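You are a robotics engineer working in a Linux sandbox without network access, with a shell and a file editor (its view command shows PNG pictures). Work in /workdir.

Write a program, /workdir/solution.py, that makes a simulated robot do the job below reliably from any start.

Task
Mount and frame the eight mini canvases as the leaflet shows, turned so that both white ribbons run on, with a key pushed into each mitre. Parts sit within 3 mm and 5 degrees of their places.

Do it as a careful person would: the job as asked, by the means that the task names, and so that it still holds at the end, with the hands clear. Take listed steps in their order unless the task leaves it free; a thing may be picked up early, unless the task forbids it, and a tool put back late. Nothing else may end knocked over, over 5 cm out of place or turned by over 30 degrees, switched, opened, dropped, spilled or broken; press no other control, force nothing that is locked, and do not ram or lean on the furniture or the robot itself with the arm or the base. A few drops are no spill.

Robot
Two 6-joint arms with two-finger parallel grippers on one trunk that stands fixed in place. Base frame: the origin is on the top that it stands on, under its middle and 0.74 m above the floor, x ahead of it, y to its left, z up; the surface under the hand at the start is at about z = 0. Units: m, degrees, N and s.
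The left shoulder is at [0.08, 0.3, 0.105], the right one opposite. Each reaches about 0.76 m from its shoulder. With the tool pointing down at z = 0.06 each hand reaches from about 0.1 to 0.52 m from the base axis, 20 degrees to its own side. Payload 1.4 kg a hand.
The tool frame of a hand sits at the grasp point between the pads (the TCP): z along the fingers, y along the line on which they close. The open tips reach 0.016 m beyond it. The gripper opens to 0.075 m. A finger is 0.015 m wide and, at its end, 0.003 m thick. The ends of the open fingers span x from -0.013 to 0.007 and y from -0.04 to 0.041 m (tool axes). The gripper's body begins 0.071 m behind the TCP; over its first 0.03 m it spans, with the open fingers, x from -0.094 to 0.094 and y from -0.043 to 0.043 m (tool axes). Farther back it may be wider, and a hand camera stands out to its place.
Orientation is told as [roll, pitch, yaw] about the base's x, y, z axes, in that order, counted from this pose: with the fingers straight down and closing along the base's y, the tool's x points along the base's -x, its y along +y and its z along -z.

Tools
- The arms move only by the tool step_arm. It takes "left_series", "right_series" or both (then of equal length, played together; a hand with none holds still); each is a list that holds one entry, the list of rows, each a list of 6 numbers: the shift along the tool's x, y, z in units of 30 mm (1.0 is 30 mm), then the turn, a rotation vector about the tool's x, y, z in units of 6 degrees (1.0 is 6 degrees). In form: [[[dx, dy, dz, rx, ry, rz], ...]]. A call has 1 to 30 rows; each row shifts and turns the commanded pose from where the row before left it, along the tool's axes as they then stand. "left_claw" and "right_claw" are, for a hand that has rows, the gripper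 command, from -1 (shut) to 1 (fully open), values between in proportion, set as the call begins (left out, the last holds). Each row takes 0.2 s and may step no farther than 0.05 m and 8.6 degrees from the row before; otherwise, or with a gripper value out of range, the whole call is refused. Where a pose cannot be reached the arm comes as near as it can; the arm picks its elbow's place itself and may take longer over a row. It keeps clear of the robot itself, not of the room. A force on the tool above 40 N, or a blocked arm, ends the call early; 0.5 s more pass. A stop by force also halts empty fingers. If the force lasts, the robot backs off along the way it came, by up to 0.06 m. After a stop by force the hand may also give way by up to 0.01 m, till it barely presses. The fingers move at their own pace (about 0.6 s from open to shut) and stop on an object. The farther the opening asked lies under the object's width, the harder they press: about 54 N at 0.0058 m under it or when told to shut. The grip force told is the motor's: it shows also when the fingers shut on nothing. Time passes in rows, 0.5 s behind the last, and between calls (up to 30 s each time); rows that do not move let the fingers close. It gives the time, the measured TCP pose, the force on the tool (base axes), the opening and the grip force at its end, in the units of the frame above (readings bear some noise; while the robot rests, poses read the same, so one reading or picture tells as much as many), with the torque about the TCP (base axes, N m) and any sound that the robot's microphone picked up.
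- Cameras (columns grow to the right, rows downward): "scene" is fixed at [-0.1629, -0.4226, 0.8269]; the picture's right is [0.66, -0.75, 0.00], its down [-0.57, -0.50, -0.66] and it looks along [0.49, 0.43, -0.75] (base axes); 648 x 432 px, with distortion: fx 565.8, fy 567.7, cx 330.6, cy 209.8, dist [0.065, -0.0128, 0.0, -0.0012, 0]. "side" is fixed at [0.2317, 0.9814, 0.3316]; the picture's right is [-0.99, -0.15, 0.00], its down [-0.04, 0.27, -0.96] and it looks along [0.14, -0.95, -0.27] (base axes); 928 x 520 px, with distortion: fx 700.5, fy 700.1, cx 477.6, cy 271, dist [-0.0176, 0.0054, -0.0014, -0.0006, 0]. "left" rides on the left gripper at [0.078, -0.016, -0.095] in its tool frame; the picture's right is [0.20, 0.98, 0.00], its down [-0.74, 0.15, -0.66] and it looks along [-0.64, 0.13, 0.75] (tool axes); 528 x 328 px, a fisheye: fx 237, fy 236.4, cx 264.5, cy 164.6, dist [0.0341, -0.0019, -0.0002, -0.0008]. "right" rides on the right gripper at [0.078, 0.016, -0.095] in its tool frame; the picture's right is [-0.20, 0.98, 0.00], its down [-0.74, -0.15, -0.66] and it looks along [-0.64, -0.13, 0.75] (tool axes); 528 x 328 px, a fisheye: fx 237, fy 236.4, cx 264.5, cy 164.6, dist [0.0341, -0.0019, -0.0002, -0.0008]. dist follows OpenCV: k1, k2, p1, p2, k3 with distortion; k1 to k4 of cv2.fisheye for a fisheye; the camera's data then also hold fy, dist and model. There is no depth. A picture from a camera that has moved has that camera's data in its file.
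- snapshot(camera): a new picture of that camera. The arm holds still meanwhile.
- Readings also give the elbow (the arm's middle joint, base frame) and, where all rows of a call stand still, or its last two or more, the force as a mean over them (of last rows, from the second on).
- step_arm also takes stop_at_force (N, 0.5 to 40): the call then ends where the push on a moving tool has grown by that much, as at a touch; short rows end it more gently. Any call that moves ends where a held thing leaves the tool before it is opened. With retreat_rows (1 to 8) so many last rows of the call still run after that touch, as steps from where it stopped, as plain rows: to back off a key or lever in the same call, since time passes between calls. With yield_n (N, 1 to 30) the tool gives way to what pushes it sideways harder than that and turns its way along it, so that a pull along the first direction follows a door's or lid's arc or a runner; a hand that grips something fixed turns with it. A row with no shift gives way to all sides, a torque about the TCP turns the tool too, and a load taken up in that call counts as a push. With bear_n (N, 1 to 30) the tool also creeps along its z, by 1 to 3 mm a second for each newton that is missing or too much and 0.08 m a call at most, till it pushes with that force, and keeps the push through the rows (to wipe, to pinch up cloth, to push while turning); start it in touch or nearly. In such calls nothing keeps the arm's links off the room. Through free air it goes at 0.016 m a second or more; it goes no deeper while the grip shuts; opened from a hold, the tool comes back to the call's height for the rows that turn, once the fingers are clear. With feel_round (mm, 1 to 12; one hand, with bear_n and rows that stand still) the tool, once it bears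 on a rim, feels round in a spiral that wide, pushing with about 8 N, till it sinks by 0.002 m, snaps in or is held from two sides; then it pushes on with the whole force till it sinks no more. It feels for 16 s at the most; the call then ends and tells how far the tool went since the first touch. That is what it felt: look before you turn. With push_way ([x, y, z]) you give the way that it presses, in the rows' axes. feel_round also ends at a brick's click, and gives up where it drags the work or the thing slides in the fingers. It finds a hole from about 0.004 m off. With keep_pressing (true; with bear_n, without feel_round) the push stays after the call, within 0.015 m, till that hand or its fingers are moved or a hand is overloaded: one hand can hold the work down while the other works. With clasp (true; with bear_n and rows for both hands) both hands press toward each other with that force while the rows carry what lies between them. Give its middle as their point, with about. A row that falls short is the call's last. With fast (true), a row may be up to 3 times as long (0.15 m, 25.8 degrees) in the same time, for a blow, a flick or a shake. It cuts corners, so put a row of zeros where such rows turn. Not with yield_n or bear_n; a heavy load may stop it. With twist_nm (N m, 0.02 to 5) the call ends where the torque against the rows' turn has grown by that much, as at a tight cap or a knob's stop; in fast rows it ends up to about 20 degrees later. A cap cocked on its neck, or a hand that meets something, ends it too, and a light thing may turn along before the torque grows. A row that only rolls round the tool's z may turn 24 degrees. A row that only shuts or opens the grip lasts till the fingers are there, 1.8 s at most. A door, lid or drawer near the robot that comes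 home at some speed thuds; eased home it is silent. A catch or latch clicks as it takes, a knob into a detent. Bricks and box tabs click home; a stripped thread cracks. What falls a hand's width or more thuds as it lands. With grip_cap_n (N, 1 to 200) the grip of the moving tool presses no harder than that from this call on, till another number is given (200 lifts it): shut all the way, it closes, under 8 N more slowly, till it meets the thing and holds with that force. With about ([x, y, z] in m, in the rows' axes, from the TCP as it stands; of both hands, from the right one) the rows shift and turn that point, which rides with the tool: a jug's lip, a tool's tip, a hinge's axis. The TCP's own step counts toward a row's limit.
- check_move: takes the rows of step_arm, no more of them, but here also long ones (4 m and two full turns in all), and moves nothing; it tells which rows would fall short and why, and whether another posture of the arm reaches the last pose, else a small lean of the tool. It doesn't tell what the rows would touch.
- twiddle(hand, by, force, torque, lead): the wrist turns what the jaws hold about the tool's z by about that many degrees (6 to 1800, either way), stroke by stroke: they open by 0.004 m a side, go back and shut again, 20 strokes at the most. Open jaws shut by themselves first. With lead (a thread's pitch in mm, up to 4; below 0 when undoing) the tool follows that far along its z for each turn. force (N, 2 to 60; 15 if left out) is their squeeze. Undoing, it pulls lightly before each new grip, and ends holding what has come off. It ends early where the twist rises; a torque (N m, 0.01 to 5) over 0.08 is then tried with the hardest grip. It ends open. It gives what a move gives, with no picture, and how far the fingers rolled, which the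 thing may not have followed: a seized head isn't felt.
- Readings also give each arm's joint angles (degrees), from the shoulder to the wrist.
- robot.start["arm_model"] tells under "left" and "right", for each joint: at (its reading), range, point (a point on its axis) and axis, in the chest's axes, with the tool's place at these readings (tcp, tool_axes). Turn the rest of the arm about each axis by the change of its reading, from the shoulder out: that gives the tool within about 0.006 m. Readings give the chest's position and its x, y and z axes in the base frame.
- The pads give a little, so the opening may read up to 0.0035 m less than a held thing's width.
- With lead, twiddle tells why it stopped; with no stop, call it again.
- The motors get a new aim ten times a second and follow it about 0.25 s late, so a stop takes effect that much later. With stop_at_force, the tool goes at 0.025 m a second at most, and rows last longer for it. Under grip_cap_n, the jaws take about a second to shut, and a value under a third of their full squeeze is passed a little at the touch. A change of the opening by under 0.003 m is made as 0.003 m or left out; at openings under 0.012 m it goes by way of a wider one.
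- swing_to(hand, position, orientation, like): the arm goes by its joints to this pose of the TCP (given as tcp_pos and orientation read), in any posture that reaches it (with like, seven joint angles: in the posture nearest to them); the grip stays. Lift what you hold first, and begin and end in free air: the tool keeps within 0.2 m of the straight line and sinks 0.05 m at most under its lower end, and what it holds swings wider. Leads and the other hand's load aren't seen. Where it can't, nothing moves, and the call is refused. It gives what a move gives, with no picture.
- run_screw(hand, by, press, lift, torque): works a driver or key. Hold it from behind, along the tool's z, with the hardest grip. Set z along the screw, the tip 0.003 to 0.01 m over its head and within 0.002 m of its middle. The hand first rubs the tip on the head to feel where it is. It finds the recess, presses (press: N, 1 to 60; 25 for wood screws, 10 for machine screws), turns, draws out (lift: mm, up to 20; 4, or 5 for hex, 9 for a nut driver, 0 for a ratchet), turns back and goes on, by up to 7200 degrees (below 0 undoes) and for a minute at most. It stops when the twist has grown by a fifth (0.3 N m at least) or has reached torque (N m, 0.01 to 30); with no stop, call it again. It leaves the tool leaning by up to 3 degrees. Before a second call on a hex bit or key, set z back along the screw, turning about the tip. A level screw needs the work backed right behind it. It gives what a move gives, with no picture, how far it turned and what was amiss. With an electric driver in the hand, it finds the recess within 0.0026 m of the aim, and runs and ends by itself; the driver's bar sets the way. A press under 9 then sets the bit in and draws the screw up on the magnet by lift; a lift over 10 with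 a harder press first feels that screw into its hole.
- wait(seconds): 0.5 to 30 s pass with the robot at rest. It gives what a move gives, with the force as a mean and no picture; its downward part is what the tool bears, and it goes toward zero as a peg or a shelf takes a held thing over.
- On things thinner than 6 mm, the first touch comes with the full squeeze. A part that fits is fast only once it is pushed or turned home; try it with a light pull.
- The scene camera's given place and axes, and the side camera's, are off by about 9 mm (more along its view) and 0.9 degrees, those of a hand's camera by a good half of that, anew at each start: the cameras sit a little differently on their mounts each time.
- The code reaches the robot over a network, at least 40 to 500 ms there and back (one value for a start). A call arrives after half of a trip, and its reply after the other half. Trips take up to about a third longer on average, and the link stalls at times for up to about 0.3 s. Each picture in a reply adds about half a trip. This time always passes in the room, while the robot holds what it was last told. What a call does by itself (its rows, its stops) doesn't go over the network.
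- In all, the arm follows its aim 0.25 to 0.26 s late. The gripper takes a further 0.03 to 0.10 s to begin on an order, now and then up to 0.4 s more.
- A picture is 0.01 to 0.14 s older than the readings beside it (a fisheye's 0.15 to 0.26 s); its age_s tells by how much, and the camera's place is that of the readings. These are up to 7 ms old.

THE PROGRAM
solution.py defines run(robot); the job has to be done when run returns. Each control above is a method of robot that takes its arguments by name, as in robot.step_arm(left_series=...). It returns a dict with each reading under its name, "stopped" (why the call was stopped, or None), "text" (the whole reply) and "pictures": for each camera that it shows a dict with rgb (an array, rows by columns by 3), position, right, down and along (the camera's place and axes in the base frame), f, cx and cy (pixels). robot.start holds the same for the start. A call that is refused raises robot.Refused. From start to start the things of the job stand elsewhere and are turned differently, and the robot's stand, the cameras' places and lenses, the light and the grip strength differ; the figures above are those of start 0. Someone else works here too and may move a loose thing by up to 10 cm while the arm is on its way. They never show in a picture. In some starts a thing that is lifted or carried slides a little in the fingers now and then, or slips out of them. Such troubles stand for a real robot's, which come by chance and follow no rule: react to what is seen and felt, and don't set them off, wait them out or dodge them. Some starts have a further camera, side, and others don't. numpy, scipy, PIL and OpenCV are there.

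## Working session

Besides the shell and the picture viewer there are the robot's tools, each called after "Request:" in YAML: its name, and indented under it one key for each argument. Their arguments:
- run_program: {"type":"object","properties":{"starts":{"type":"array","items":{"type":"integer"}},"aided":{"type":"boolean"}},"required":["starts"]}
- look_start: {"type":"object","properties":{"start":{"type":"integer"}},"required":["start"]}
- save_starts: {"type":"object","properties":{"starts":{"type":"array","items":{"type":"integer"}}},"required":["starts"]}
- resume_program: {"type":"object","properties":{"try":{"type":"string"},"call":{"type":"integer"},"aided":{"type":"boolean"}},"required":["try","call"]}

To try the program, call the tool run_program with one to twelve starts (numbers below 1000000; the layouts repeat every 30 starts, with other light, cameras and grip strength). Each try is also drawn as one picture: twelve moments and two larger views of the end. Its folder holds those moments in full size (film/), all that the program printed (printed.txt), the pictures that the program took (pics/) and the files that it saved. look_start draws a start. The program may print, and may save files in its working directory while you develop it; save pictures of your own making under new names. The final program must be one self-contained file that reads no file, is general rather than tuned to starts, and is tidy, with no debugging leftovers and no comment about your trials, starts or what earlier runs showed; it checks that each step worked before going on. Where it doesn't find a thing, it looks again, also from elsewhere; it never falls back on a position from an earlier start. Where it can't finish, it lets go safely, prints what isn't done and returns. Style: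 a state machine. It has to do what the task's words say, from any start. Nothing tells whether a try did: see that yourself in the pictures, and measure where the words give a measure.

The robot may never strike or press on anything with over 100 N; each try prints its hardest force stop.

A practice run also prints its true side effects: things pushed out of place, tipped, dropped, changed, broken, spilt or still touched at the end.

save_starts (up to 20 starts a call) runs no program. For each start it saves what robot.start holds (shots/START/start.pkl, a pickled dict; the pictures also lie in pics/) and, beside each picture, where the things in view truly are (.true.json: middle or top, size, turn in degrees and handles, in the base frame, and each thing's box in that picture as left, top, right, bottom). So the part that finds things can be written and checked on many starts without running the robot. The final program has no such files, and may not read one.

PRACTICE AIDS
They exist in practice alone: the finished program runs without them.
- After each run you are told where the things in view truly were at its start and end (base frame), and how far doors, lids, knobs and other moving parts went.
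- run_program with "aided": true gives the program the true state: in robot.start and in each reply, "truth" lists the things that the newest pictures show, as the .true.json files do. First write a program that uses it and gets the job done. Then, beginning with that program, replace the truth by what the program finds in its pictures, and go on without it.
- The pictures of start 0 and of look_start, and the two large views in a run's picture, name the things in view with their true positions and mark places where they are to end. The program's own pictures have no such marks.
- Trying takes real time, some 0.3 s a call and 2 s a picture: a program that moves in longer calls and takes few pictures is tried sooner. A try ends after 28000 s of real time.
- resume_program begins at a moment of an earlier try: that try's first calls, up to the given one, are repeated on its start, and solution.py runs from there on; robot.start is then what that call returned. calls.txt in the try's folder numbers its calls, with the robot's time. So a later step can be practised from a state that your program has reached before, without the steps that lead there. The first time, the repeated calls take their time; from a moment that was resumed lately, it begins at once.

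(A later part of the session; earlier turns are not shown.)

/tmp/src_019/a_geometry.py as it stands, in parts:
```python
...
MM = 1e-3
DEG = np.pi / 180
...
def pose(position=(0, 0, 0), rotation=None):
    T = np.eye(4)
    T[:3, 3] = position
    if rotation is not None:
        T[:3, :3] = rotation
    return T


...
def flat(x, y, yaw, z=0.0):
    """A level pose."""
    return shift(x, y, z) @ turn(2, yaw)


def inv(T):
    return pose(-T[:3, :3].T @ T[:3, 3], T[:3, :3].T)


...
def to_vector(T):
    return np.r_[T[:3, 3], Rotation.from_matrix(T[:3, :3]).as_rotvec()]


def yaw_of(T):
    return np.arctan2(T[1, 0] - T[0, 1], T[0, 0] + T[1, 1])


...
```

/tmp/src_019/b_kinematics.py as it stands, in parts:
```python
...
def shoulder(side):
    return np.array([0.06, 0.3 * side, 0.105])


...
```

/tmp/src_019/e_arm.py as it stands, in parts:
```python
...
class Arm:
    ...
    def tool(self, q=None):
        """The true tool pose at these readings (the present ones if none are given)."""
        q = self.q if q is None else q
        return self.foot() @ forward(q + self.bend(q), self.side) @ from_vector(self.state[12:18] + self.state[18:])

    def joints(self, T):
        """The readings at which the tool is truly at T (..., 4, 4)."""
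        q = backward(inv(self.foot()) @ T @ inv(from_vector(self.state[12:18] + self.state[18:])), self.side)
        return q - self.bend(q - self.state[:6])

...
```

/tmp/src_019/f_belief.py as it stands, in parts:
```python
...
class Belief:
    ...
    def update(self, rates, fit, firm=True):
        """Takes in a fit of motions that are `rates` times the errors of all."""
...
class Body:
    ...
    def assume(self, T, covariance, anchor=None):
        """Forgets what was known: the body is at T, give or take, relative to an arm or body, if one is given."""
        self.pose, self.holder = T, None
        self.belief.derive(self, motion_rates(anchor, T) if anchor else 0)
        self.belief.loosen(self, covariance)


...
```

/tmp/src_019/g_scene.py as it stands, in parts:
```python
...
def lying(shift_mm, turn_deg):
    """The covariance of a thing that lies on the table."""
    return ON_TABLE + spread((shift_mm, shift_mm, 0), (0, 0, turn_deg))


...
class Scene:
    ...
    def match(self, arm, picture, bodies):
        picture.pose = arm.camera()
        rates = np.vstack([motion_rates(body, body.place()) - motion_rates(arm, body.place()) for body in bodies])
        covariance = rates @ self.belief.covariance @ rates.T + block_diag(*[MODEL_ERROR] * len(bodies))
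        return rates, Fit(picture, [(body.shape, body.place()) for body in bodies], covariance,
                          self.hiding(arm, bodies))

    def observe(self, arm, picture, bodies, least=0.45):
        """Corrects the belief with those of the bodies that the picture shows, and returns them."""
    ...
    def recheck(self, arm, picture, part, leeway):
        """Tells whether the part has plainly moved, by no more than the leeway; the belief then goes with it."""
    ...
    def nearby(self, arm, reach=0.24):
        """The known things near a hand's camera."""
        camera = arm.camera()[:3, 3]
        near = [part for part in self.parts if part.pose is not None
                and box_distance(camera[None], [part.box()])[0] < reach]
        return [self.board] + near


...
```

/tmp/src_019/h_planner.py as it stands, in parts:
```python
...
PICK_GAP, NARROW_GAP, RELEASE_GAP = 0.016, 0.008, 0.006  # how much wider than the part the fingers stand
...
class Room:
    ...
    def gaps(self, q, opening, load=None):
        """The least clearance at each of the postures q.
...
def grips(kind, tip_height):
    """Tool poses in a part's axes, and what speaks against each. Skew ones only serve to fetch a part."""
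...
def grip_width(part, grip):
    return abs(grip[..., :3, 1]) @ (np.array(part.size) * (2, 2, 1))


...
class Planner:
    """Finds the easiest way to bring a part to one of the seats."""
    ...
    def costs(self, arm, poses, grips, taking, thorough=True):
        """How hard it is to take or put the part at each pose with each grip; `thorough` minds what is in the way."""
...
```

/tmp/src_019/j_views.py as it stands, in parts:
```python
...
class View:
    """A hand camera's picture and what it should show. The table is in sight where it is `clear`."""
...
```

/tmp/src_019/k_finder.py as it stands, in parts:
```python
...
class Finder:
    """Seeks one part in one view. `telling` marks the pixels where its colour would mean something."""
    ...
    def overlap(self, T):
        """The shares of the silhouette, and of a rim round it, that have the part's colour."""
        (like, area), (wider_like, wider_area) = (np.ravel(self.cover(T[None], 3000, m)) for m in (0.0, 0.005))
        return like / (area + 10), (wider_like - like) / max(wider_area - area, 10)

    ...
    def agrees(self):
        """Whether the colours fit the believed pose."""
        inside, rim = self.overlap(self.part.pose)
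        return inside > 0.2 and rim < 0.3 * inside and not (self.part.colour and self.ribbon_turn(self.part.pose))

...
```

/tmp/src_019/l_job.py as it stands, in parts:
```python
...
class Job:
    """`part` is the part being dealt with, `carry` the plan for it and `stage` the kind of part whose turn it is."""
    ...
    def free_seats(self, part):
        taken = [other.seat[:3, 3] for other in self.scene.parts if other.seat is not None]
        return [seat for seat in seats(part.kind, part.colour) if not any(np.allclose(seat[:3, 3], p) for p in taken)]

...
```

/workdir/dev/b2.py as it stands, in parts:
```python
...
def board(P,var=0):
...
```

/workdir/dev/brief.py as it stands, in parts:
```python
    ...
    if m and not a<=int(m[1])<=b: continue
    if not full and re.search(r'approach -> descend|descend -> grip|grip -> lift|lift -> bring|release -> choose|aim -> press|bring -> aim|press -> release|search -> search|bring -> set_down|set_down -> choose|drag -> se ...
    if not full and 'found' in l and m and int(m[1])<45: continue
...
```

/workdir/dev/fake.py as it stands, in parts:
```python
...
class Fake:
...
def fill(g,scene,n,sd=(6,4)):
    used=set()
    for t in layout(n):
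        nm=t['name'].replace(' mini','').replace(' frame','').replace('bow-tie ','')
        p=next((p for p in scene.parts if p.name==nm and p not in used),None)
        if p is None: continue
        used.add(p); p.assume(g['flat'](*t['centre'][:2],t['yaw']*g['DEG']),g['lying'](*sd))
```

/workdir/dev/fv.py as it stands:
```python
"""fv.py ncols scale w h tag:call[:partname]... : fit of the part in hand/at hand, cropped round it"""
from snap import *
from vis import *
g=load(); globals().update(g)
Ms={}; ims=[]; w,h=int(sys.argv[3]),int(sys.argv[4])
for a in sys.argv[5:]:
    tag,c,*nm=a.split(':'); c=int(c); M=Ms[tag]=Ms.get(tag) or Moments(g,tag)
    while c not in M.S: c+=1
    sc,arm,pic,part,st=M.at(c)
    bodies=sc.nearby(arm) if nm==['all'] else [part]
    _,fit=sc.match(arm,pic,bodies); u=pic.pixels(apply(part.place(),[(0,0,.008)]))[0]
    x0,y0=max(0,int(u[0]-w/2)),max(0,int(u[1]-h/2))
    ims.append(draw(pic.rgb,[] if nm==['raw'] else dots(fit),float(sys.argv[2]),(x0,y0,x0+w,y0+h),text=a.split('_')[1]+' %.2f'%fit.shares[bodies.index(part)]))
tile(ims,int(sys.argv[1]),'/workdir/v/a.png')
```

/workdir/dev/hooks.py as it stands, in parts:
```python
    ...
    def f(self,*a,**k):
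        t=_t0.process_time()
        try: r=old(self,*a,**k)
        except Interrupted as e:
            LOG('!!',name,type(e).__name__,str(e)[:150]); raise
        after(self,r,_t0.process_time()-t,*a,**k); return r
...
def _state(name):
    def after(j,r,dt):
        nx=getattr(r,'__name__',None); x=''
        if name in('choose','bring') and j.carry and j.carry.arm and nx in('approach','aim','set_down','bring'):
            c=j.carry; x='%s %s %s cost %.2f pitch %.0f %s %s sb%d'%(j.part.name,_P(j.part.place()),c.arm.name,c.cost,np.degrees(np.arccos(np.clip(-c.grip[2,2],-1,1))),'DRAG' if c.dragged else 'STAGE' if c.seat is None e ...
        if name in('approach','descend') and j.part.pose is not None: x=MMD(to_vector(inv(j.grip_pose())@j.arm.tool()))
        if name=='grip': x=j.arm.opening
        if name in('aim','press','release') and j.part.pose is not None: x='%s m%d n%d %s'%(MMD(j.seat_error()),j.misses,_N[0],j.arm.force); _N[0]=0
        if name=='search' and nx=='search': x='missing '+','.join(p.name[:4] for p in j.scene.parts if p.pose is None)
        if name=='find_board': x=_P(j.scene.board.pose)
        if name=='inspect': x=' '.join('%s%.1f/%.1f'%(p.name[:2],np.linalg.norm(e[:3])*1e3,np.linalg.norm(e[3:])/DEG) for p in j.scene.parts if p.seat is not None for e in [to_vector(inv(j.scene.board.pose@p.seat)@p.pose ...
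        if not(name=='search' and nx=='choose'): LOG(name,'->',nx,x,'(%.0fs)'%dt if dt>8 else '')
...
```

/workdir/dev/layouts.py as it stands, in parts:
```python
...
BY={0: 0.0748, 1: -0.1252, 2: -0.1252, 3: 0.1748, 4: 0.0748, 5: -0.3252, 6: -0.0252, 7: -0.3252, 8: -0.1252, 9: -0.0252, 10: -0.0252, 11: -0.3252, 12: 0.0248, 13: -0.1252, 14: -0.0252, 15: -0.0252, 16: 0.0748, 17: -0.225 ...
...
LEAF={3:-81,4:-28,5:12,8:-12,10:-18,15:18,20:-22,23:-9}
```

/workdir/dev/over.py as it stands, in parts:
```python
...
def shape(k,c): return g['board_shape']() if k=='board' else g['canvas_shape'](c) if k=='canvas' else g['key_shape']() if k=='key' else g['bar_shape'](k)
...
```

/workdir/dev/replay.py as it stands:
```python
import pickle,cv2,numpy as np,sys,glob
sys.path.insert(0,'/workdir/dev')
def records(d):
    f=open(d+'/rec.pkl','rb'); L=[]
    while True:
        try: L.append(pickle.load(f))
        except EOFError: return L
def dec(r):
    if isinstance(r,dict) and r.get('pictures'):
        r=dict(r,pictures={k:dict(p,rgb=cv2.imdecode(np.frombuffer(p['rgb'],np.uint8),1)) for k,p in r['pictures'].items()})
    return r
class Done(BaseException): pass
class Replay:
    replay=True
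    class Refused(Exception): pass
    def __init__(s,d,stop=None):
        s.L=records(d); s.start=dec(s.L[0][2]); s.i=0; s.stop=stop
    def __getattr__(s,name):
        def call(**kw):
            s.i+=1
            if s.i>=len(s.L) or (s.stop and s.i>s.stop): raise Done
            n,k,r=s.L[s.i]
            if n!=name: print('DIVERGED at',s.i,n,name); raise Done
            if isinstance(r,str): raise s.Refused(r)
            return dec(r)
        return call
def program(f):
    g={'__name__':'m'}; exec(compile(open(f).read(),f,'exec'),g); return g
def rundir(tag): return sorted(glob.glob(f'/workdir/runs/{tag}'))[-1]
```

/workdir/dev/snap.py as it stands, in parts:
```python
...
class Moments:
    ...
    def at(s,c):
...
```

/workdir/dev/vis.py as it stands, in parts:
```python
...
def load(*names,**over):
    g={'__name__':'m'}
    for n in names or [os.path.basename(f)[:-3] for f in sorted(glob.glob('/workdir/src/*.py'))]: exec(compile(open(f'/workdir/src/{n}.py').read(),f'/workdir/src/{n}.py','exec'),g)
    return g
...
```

```bash
cd /workdir/dev && export OMP_NUM_THREADS=1 OPENBLAS_NUM_THREADS=1; cat > desc.py <<'E'
"""desc.py tag a b : the grip error before and after each look of approach/descend"""
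from snap import *
from vis import *
g=load(); globals().update(g)
np.set_printoptions(precision=1,suppress=True,linewidth=200,floatmode='fixed')
M=Moments(g,sys.argv[1]); U=np.repeat([1e3,1/DEG],3)
for c in M.S:
    if int(sys.argv[2])<=c<=int(sys.argv[3]) and set(M.S[c]['stack'])&{'descend','approach'}:
        sc,arm,pic,part,st=M.at(c); E=lambda:to_vector(inv(part.pose@st['grip'])@arm.tool())*U
        e0=E(); mv=sc.recheck(arm,pic,part,lying(3,.4/part.size[0]**.7)); seen=sc.observe(arm,pic,sc.nearby(arm,.3)); _,f=sc.match(arm,pic,[part])
        v=View(sc,arm,pic); F=Finder(v,part)
        print(c,st['stack'][1],e0,'->',E(),'moved' if mv else '',part in seen,'%.2f'%f.shares[0],np.round(F.overlap(part.pose),2)*100,F.agrees(),'z %.1f'%(part.pose[2,3]*1e3),arm.force)
E
python desc.py 019_start62 151 172; python desc.py 019_start65 508 550;  python fv.py 4 2 180 130 019_start62:155 019_start62:157 019_start62:159 019_start62:168 019_start65:512 019_start65:514 019_start65:516 019_start65:523 019_start65:530 019_start65:535 019_start65:544 019_start65:549
```

```text
153 approach [  9.0  -0.9 -47.1   0.6   0.9  -1.0] -> [  8.2  -0.3 -47.0   0.3   0.9  -1.2]  True 0.78 [86.0  8.0] True z 0.2 [-4.7  0.3 -0.1]
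155 descend [ 3.5  2.5 -0.6  0.0  0.1 -0.5] -> [ 3.4  2.3 -1.0 -0.6  0.2 -1.2]  True 0.72 [82.0  9.0] True z 0.1 [-7.6  1.6 -0.8]
157 descend [-1.0 -0.6  1.1 -0.2  0.1 -0.1] -> [-1.1 -0.9  1.5 -0.0  0.1 -0.0]  True 0.74 [82.0  7.0] True z 0.3 [-7.6  0.3 -1.4]
159 descend [-1.7 -0.9  1.0  0.1 -0.0  0.3] -> [-0.7 -1.8  1.8  0.0  0.2  0.1]  True 0.72 [82.0  8.0] True z 0.5 [ 7.8 -1.3  0.8]
163 approach [ -0.3  -1.0 -49.1  -0.1  -0.2   0.3] -> [ -0.8  -0.3 -48.6   0.3  -0.2   0.8]  True 0.85 [87.0  9.0] True z 0.5 [ 7.6 -1.2  1.6]
165 descend [ 3.5  1.3 -2.0  0.2  0.1 -0.3] -> [ 3.1  1.7 -3.2 -0.3  0.2 -0.7]  True 0.76 [83.0  8.0] True z 0.2 [-7.8  1.6  0.4]
167 descend [-1.8 -0.6  1.0 -0.1  0.0  0.0] -> [-1.4 -0.8  1.2 -0.2  0.2 -0.2]  True 0.65 [82.0  8.0] True z 0.3 [-2.9  0.0  0.0]
510 approach [  0.7   0.2 -49.7   0.2   0.1   0.5] -> [ -0.1  -0.1 -49.8   0.7   0.2  -1.5]  True 0.50 [78.0 20.0] True z -0.1 [ 2.2 -1.5  1.2]
512 descend [ -1.6  -0.3 -20.8  -0.0  -0.5   0.1] -> [ -1.6  -0.1 -21.0  -0.1  -0.5   0.1]  False 0.28 [80.0 18.0] True z -0.1 [0.8 1.0 2.0]
514 descend [ 1.2 -0.2 -0.3  0.1  0.5  0.6] -> [ 1.1 -0.4 -0.4  0.2  0.5  0.6]  False 0.29 [70.0 10.0] True z -0.1 [-2.0 -1.5  2.5]
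516 descend [ 1.0 -0.1  0.3  0.0  0.2  0.3] -> [ 0.9 -0.3  0.1  0.1  0.2  0.3]  False 0.19 [75.0 15.0] True z -0.1 [-2.7  1.4 -0.7]
519 approach [  1.1   0.1 -49.7   0.1  -0.0  -0.4] -> [  1.0  -0.1 -49.7   0.2  -0.1  -0.4]  False 0.36 [84.0 16.0] True z -0.1 [ 0.0  2.4 -1.7]
521 descend [ -1.5  -0.8 -21.6   0.2  -0.4   0.2] -> [ -1.6  -0.4 -21.7   0.1  -0.3   0.2]  False 0.33 [79.0 18.0] True z -0.2 [-0.9  1.0  2.0]
523 descend [-0.6 -0.8  0.8 -0.0 -0.2  0.2] -> [-0.6 -0.9  0.7  0.1 -0.1  0.2]  False 0.41 [77.0 15.0] True z -0.2 [-0.3 -0.4  2.4]
528 approach [  0.9  -1.0 -51.1  -0.0  -0.1  -0.2] -> [  1.0  -1.2 -51.0   0.0  -0.0  -0.1]  False 0.43 [84.0 16.0] True z -0.5 [ 0.1  2.4 -0.7]
530 descend [ -0.3  -0.6 -20.6  -0.0  -0.2  -0.4] -> [ -0.4  -0.8 -20.4   0.1  -0.2  -0.3]  False 0.23 [72.0 17.0] True z -0.6 [0.8 1.1 0.6]
532 descend [ 1.0 -1.2 -1.1  0.1  0.2  0.2] -> [ 0.9 -1.1 -1.3  0.1  0.3  0.3]  False 0.34 [68.0 10.0] True z -0.6 [-1.4 -0.6  2.3]
534 descend [ 1.9 -1.6 -0.6  0.3  0.5 -0.2] -> [ 2.4 -1.4 -0.6  0.3  0.5 -0.4]  False 0.28 [70.0  9.0] True z -0.5 [-2.0  1.5  3.6]
536 descend [ 2.7 -1.4 -0.6  0.3  0.7 -0.4] -> [ 2.5 -1.6 -0.7  0.3  0.7 -0.2]  False 0.35 [71.0  7.0] True z -0.5 [-2.2  2.1  1.4]
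540 approach [ -1.7   2.4 -50.5  -0.1  -0.1  -0.1] -> [ -1.7   2.2 -50.4  -0.0  -0.1  -0.1]  False 0.39 [76.0 20.0] True z -0.5 [-0.4  2.8 -0.5]
542 descend [ -1.3  -0.1 -21.1  -0.2  -0.2  -0.3] -> [ -1.7  -0.5 -21.0  -0.2  -0.2  -0.2]  False 0.25 [74.0 20.0] True z -0.6 [ 0.5 -1.7  1.1]
544 descend [-0.2 -0.5 -0.2  0.0 -0.1  0.5] -> [-0.3 -0.3 -0.4  0.0 -0.1  0.4]  False 0.32 [75.0 17.0] True z -0.6 [-1.8 -0.3  2.8]
549 approach [  0.5   0.0 -50.3   0.2  -0.3  -0.3] -> [ -0.4  -4.0 -51.0  -0.5  -0.2   1.7]  True 0.51 [72.0 23.0] False z -0.7 [-0.2  1.9 -1.8]
```

View /workdir/v/a.png

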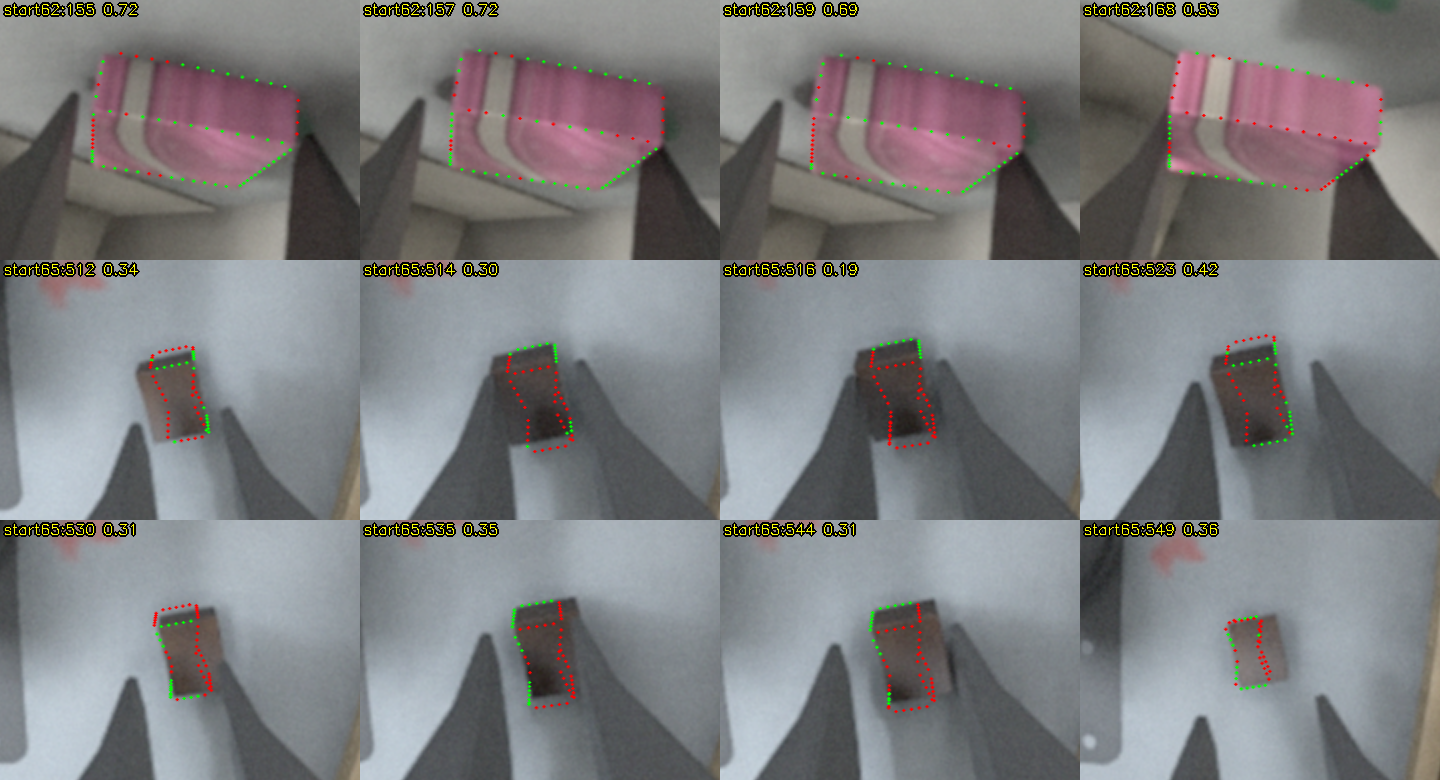

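```bash
cd /workdir/dev && export OMP_NUM_THREADS=1 OPENBLAS_NUM_THREADS=1; nohup python snap.py ../runs/019_start78 ../runs/019_start84 ../runs/019_start89 ../runs/019_start87 ../runs/019_start76 ../runs/019_start75 > /tmp/snap2.log 2>&1 &
cd /workdir; cat src/b_kinematics.py dev/fake.py dev/why.py dev/layouts.py dev/vis.py
```

```text
# --------------------------------------------------------------------------------------
# The arms' kinematics. `side` is +1 for the left arm and -1 for the right one
# --------------------------------------------------------------------------------------

DOWN = turn(1, np.pi)  # the tool's axes at roll = pitch = yaw = 0
UPPER_ARM, FOREARM, FOREARM_DROP, WRIST = 0.264, 0.245, 0.06, 0.074
WRIST_TO_TOOL = np.array([0.044, 0.0, 0.1663])
JOINT_AXES = (2, 1, 1, 1, 0, 2)
JOINT_STEPS = ((0, 0, 0), (0.02, 0, 0), (0, 0, UPPER_ARM), (-FOREARM_DROP, 0, FOREARM), (0, 0, WRIST), (0, 0, 0))
JOINT_LOW = np.array([-148, -88, 2, -88, 2, -118]) * DEG
JOINT_HIGH = np.array([173, 118, 175, 88, 178, 118]) * DEG


def shoulder(side):
    return np.array([0.06, 0.3 * side, 0.105])


def joint_signs(side):
    return np.array([-side, 1, 1, 1, -side, -side])


def links(q, side):
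    """The frames of the six joints and of the tool, for joint angles of shape (..., 6)."""
    angles = (q - (0, 0, 0, 0, np.pi / 2, 0)) * joint_signs(side)
    T, frames = pose(shoulder(side)), []
    for j in range(6):
        T = T @ pose(JOINT_STEPS[j]) @ turn(JOINT_AXES[j], angles[..., j])
        frames.append(T)
    return frames + [T @ pose(WRIST_TO_TOOL)]


def forward(q, side):
    return links(q, side)[-1]


def backward(T, side):
    """Joint angles for tool poses of shape (..., 4, 4); NaN where the arm is too short."""
    R = T[..., :3, :3]
    wrist = T[..., :3, 3] - R @ WRIST_TO_TOOL - shoulder(side)
    heading = np.arctan2(wrist[..., 1], wrist[..., 0])
    M = turn(2, -heading)[..., :3, :3] @ R
    lean = -np.arcsin(np.clip(M[..., 1, 2], -1, 1))
    pitch = np.arctan2(M[..., 0, 2], M[..., 2, 2]) % (2 * np.pi)
    rest = (turn(0, -lean) @ turn(1, -pitch))[..., :3, :3] @ M
    roll = np.arctan2(rest[..., 1, 0], rest[..., 0, 0])
    out = np.hypot(wrist[..., 0], wrist[..., 1]) - JOINT_STEPS[1][0] - WRIST * np.sin(pitch)
    up = wrist[..., 2] - WRIST * np.cos(pitch)
    lower = np.hypot(FOREARM, FOREARM_DROP)
    cosine = (out ** 2 + up ** 2 - UPPER_ARM ** 2 - lower ** 2) / (2 * UPPER_ARM * lower)
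    bend = np.arccos(np.where(abs(cosine) < 1, cosine, np.nan))
    lift = np.arctan2(out, up) - np.arctan2(lower * np.sin(bend), UPPER_ARM + lower * np.cos(bend))
    elbow = bend + np.arctan2(FOREARM_DROP, FOREARM)
    return np.stack([-side * heading, lift, elbow, pitch - lift - elbow, np.pi / 2 - side * lean, -side * roll], -1)


def jacobian(q, side, point=None):
    """How a point of the hand (the TCP if none is given) shifts and turns with each joint."""
    frames = links(q, side)
    point = frames[-1][:3, 3] if point is None else point
    axes = np.array([f[:3, a] for f, a in zip(frames, JOINT_AXES)]) * joint_signs(side)[:, None]
    return np.hstack([np.cross(axes, point - np.array([f[:3, 3] for f in frames[:6]])), axes]).T


def weight_torques(q, side):
    """Roughly what the arm's own weight puts on each joint (N m)."""
    frames = links(q, side)
    masses = ((1, (0, 0, 0.13), 1.2), (2, (-0.05, 0, 0.12), 1.0), (4, (0, 0, 0), 0.85), (6, (-0.035, 0, -0.09), 0.8))
    torques = np.zeros(np.shape(q))
    for link, centre, mass in masses:
        centre = frames[link][..., :3, :3] @ np.array(centre) + frames[link][..., :3, 3]
        for j in range(1, min(link, 5) + 1):
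            lever, axis = centre - frames[j][..., :3, 3], frames[j][..., :3, JOINT_AXES[j]]
            torques[..., j] += 9.81 * mass * (lever[..., 0] * axis[..., 1] - lever[..., 1] * axis[..., 0])
    return torques * joint_signs(side)


import sys; sys.path.insert(0,'/workdir/dev')
from vis import *
from layouts import layout,BY,LEAF
class Fake:
    class Refused(Exception): pass
    def __init__(s,n): s.start=pickle.load(open(f'/workdir/shots/{n}/start.pkl','rb'))
def true_by(n):
    L=[t for t in layout(n) if t['name']=='long frame bar']
    return BY[n]
def fill(g,scene,n,sd=(6,4)):
    used=set()
    for t in layout(n):
        nm=t['name'].replace(' mini','').replace(' frame','').replace('bow-tie ','')
        p=next((p for p in scene.parts if p.name==nm and p not in used),None)
        if p is None: continue
        used.add(p); p.assume(g['flat'](*t['centre'][:2],t['yaw']*g['DEG']),g['lying'](*sd))
from fake import *
g=load(); globals().update(g)
for s in map(int,sys.argv[1:]):
    R=Fake(s); j=Job(R); sc=j.scene; sc.board.assume(flat(.271 if s==23 else .321,BY[s],0),lying(10,1)); sc.leaflet_places=(LEAF.get(s,0)+np.array([-3,3]))*MM; fill(g,sc,s)
    j.survey=sv=Survey.__new__(Survey); sv.scene=sc; sv.map=grid(np.arange(0.05, 0.6, CELL), np.arange(-0.6, 0.6, CELL)); sv.bare=sv.map[...,1]<BY[s]+.33
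    for kind in ('canvas','short bar','long bar','key'):
        todo=[p for p in sc.parts if p.kind==kind and p.pose is not None]
        while todo:
            p=min(todo,key=lambda p:Planner(sc,p,j.free_seats(p)).direct().cost); c=j.plan(p)
            if not np.isfinite(c.cost) or p.detours>3:
                P=Planner(sc,p,j.free_seats(p))
                print(s,p.name,p.pose[:2,3].round(3),round(yaw_of(p.pose)/DEG),'det',p.detours,'dist',[round(np.linalg.norm(p.pose[:2,3]-shoulder(a.side)[:2]),3) for a in sc.arms],
                  'take',[(int(np.isfinite(P.costs(a,p.pose[None],P.grips,True,False)).sum()),int(np.isfinite(P.costs(a,p.pose[None],P.grips,True)).sum())) for a in sc.arms],
                  'put',[(int(np.isfinite(P.costs(a,P.goals,P.grips,False,False)).sum()),int(np.isfinite(P.costs(a,P.goals,P.grips,False)).sum())) for a in sc.arms],P.goals[0,:2,3].round(3))
                c=c._replace(seat=j.free_seats(p)[0])
            if c.seat is None: p.pose=c.goal; p.detours+=1
            else: p.seat=c.seat; p.pose=sc.board.pose@p.seat; todo.remove(p)
import json,glob,numpy as np
def layout(s):
    th={}
    for f in glob.glob(f'/workdir/shots/{s}/pics/*.true.json'):
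        for t in json.load(open(f))['things']: th[(t['name'],tuple(t['centre']))]=t
    return [t for k,t in sorted(th.items())]
BY={0: 0.0748, 1: -0.1252, 2: -0.1252, 3: 0.1748, 4: 0.0748, 5: -0.3252, 6: -0.0252, 7: -0.3252, 8: -0.1252, 9: -0.0252, 10: -0.0252, 11: -0.3252, 12: 0.0248, 13: -0.1252, 14: -0.0252, 15: -0.0252, 16: 0.0748, 17: -0.2252, 18: -0.2252, 19: 0.0248, 20: 0.1748, 21: 0.0748, 22: -0.1252, 23: 0.1248, 24: 0.1748, 25: 0.1748, 26: -0.1252, 27: 0.0248, 28: -0.0252, 29: -0.3252}
if __name__=='__main__':
  for s in range(30):
    o=[]
    for t in layout(s):
        c=np.array(t['centre'][:2]); d=[np.linalg.norm(c-[.06,y]) for y in(.3,-.3)]
        if min(d)>0.52 or min(d)<0.2: o.append('%s %.2f/%.2f'%(t['name'][:4],*d))
    print(s,BY[s],' | '.join(o))
LEAF={3:-81,4:-28,5:12,8:-12,10:-18,15:18,20:-22,23:-9}
import pickle,sys,glob,os
def load(*names,**over):
    g={'__name__':'m'}
    for n in names or [os.path.basename(f)[:-3] for f in sorted(glob.glob('/workdir/src/*.py'))]: exec(compile(open(f'/workdir/src/{n}.py').read(),f'/workdir/src/{n}.py','exec'),g)
    return g
import cv2,numpy as np
def dots(fit):
    return [(o.place(fit.pose(i))[0],fit.errors.get(i,np.zeros(len(o.points)))) for i,o in fit.outlines.items()]
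def draw(rgb,D,scale=3,crop=None,gamma=.7,text=''):
    im=(255*(np.clip(rgb,0,255)/255)**gamma).astype(np.uint8)
    im=cv2.resize(im,None,fx=scale,fy=scale,interpolation=cv2.INTER_CUBIC)
    for px,er in D:
        for p,e in zip(px,er):
            cv2.circle(im,tuple(int(v) for v in np.round(((p+.5)*scale-.5)*16)),16 if scale<3 else 20,(0,255,0) if abs(e)<1 else (255,0,0),-1,cv2.LINE_AA,4)
    if crop: im=im[max(0,int(crop[1]*scale)):int(crop[3]*scale),max(0,int(crop[0]*scale)):int(crop[2]*scale)]
    im=np.ascontiguousarray(im[...,::-1])
    if text: cv2.putText(im,text,(3,14),0,.5,(0,0,0),3); cv2.putText(im,text,(3,14),0,.5,(0,255,255),1)
    return im
def tile(ims,n,fn):
    h=max(i.shape[0] for i in ims); w=max(i.shape[1] for i in ims)
    ims=[cv2.copyMakeBorder(i,0,h-i.shape[0],0,w-i.shape[1],0) for i in ims]
    while len(ims)%n: ims.append(ims[0]*0)
    cv2.imwrite(fn,np.vstack([np.hstack(ims[i:i+n]) for i in range(0,len(ims),n)]))
```

```bash
cd /workdir/dev && export OMP_NUM_THREADS=1 OPENBLAS_NUM_THREADS=1; cat > hard.py <<'E'
from fake import *
g=load(); globals().update(g)
np.set_printoptions(precision=2,suppress=True,linewidth=200)
rows=[]
for s in range(30):
    R=Fake(s); j=Job(R); sc=j.scene; sc.board.assume(flat(.271 if s==23 else .321,BY[s],0),lying(10,1)); sc.leaflet_places=(LEAF.get(s,0)+np.array([-3,3]))*MM; fill(g,sc,s)
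    if s==1: sc.parts[2].assume(flat(.624,-.472,-136*DEG),lying(1,1))
    if s==27: sc.parts[15].assume(flat(.642,-.225,158*DEG),lying(1,1))
    P={p:p.pose for p in sc.parts if p.pose is not None}
    for p in P:
        for o in sc.parts: o.pose=P.get(o) if (o is p or (o.kind!=p.kind and sc.parts.index(o)>sc.parts.index(p))) else None
        pl=Planner(sc,p,j.free_seats(p)); cs=[(pl.grip_costs+pl.costs(a,p.pose[None],pl.grips,True)[0]) for a in sc.arms]; h=np.min(cs)
        if h>2.0:
            a,i=np.unravel_index(np.argmin(cs),np.shape(cs)); G=pl.grips[i]; q=sc.arms[a].joints(p.pose@G)
            print(s,p.name,p.pose[:2,3],round(yaw_of(p.pose)/DEG),'r %.3f'%min(np.linalg.norm(p.pose[:2,3]-shoulder(x.side)[:2]) for x in sc.arms),'hard %.1f'%h,'n',np.isfinite(cs).sum(),'pitch %.0f'%np.degrees(np.arccos(-G[2,2])),'q',np.round(q/DEG),'gap %.1f'%(1e3*pl.rooms[sc.arms[a]].gaps(q[None],float(grip_width(p,G))+NARROW_GAP)[0]) if np.isfinite(h) else '')
E
python hard.py
```

```text
1 key [ 0.11 -0.41] 6 r 0.119 hard 3.1 n 1 pitch 32 q [-52.  14. 128.  71.  98. -11.] gap 1.7
3 blue canvas [0.65 0.4 ] -133 r 0.602 hard 2.8 n 8 pitch 36 q [-8. 57. 49. 39. 99. 12.] gap 12.9
5 key [ 0.12 -0.35] 119 r 0.081 hard inf n 0 pitch 0 q [86. nan nan nan nan nan] 
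7 purple canvas [ 0.48 -0.74] -1 r 0.610 hard 3.0 n 24 pitch 43 q [-40.  67.  30.  53. 123.  42.] gap 20.6
7 pink canvas [ 0.57 -0.05] -117 r 0.572 hard 2.2 n 38 pitch 36 q [35. 65. 32. 47. 94.  7.] gap 20.4
7 key [ 0.61 -0.62] -56 r 0.637 hard 3.6 n 3 pitch 43 q [-33.  62.  40.  37.  76. -17.] gap 12.7
11 key [ 0.58 -0.06] 157 r 0.574 hard 2.1 n 25 pitch 36 q [ 30.  61.  38.  58. 118.  48.] gap 20.7
13 key [0.64 0.14] -34 r 0.606 hard 2.6 n 3 pitch 48 q [ 12.  47.  71.  16.  73. -15.] gap 7.1
15 key [0.69 0.27] 158 r 0.631 hard 3.4 n 2 pitch 48 q [ -0.  54.  59.  21.  74. -15.] gap 2.2
16 key [0.61 0.45] -6 r 0.567 hard 3.2 n 7 pitch 36 q [-11.  53.  54.  45. 114.  37.] gap 4.0
18 blue canvas [0.66 0.11] -139 r 0.633 hard 4.1 n 2 pitch 48 q [ 24.  62.  44.  34. 119.  30.] gap 14.6
19 orange canvas [0.61 0.3 ] -74 r 0.550 hard 2.8 n 9 pitch 36 q [ -6.  53.  55.  51.  61. -50.] gap 18.2
20 pink canvas [0.65 0.44] 0 r 0.607 hard 2.2 n 8 pitch 36 q [-15.  59.  45.  41.  81. -12.] gap 4.2
22 purple canvas [ 0.14 -0.37] 4 r 0.108 hard 2.3 n 2 pitch 20 q [ -7.  -8. 144.  62. 102. -33.] gap 1.7
24 pink canvas [0.69 0.48] -151 r 0.653 hard 4.0 n 2 pitch 43 q [-17.  69.  29.  40.  82.  -9.] gap 13.2
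27 key [ 0.64 -0.23] 158 r 0.587 hard 2.7 n 2 pitch 42 q [ -7.  66.  42.  58.  49. 110.] gap 19.1
29 purple canvas [ 0.65 -0.65] 85 r 0.684 hard 5.1 n 1 pitch 48 q [-34.  68.  33.  32.  78. -12.] gap 16.9
29 key [ 0.6  -0.06] -98 r 0.587 hard 2.2 n 14 pitch 43 q [ 29.  50.  63.  31. 114.  29.] gap 9.6
```

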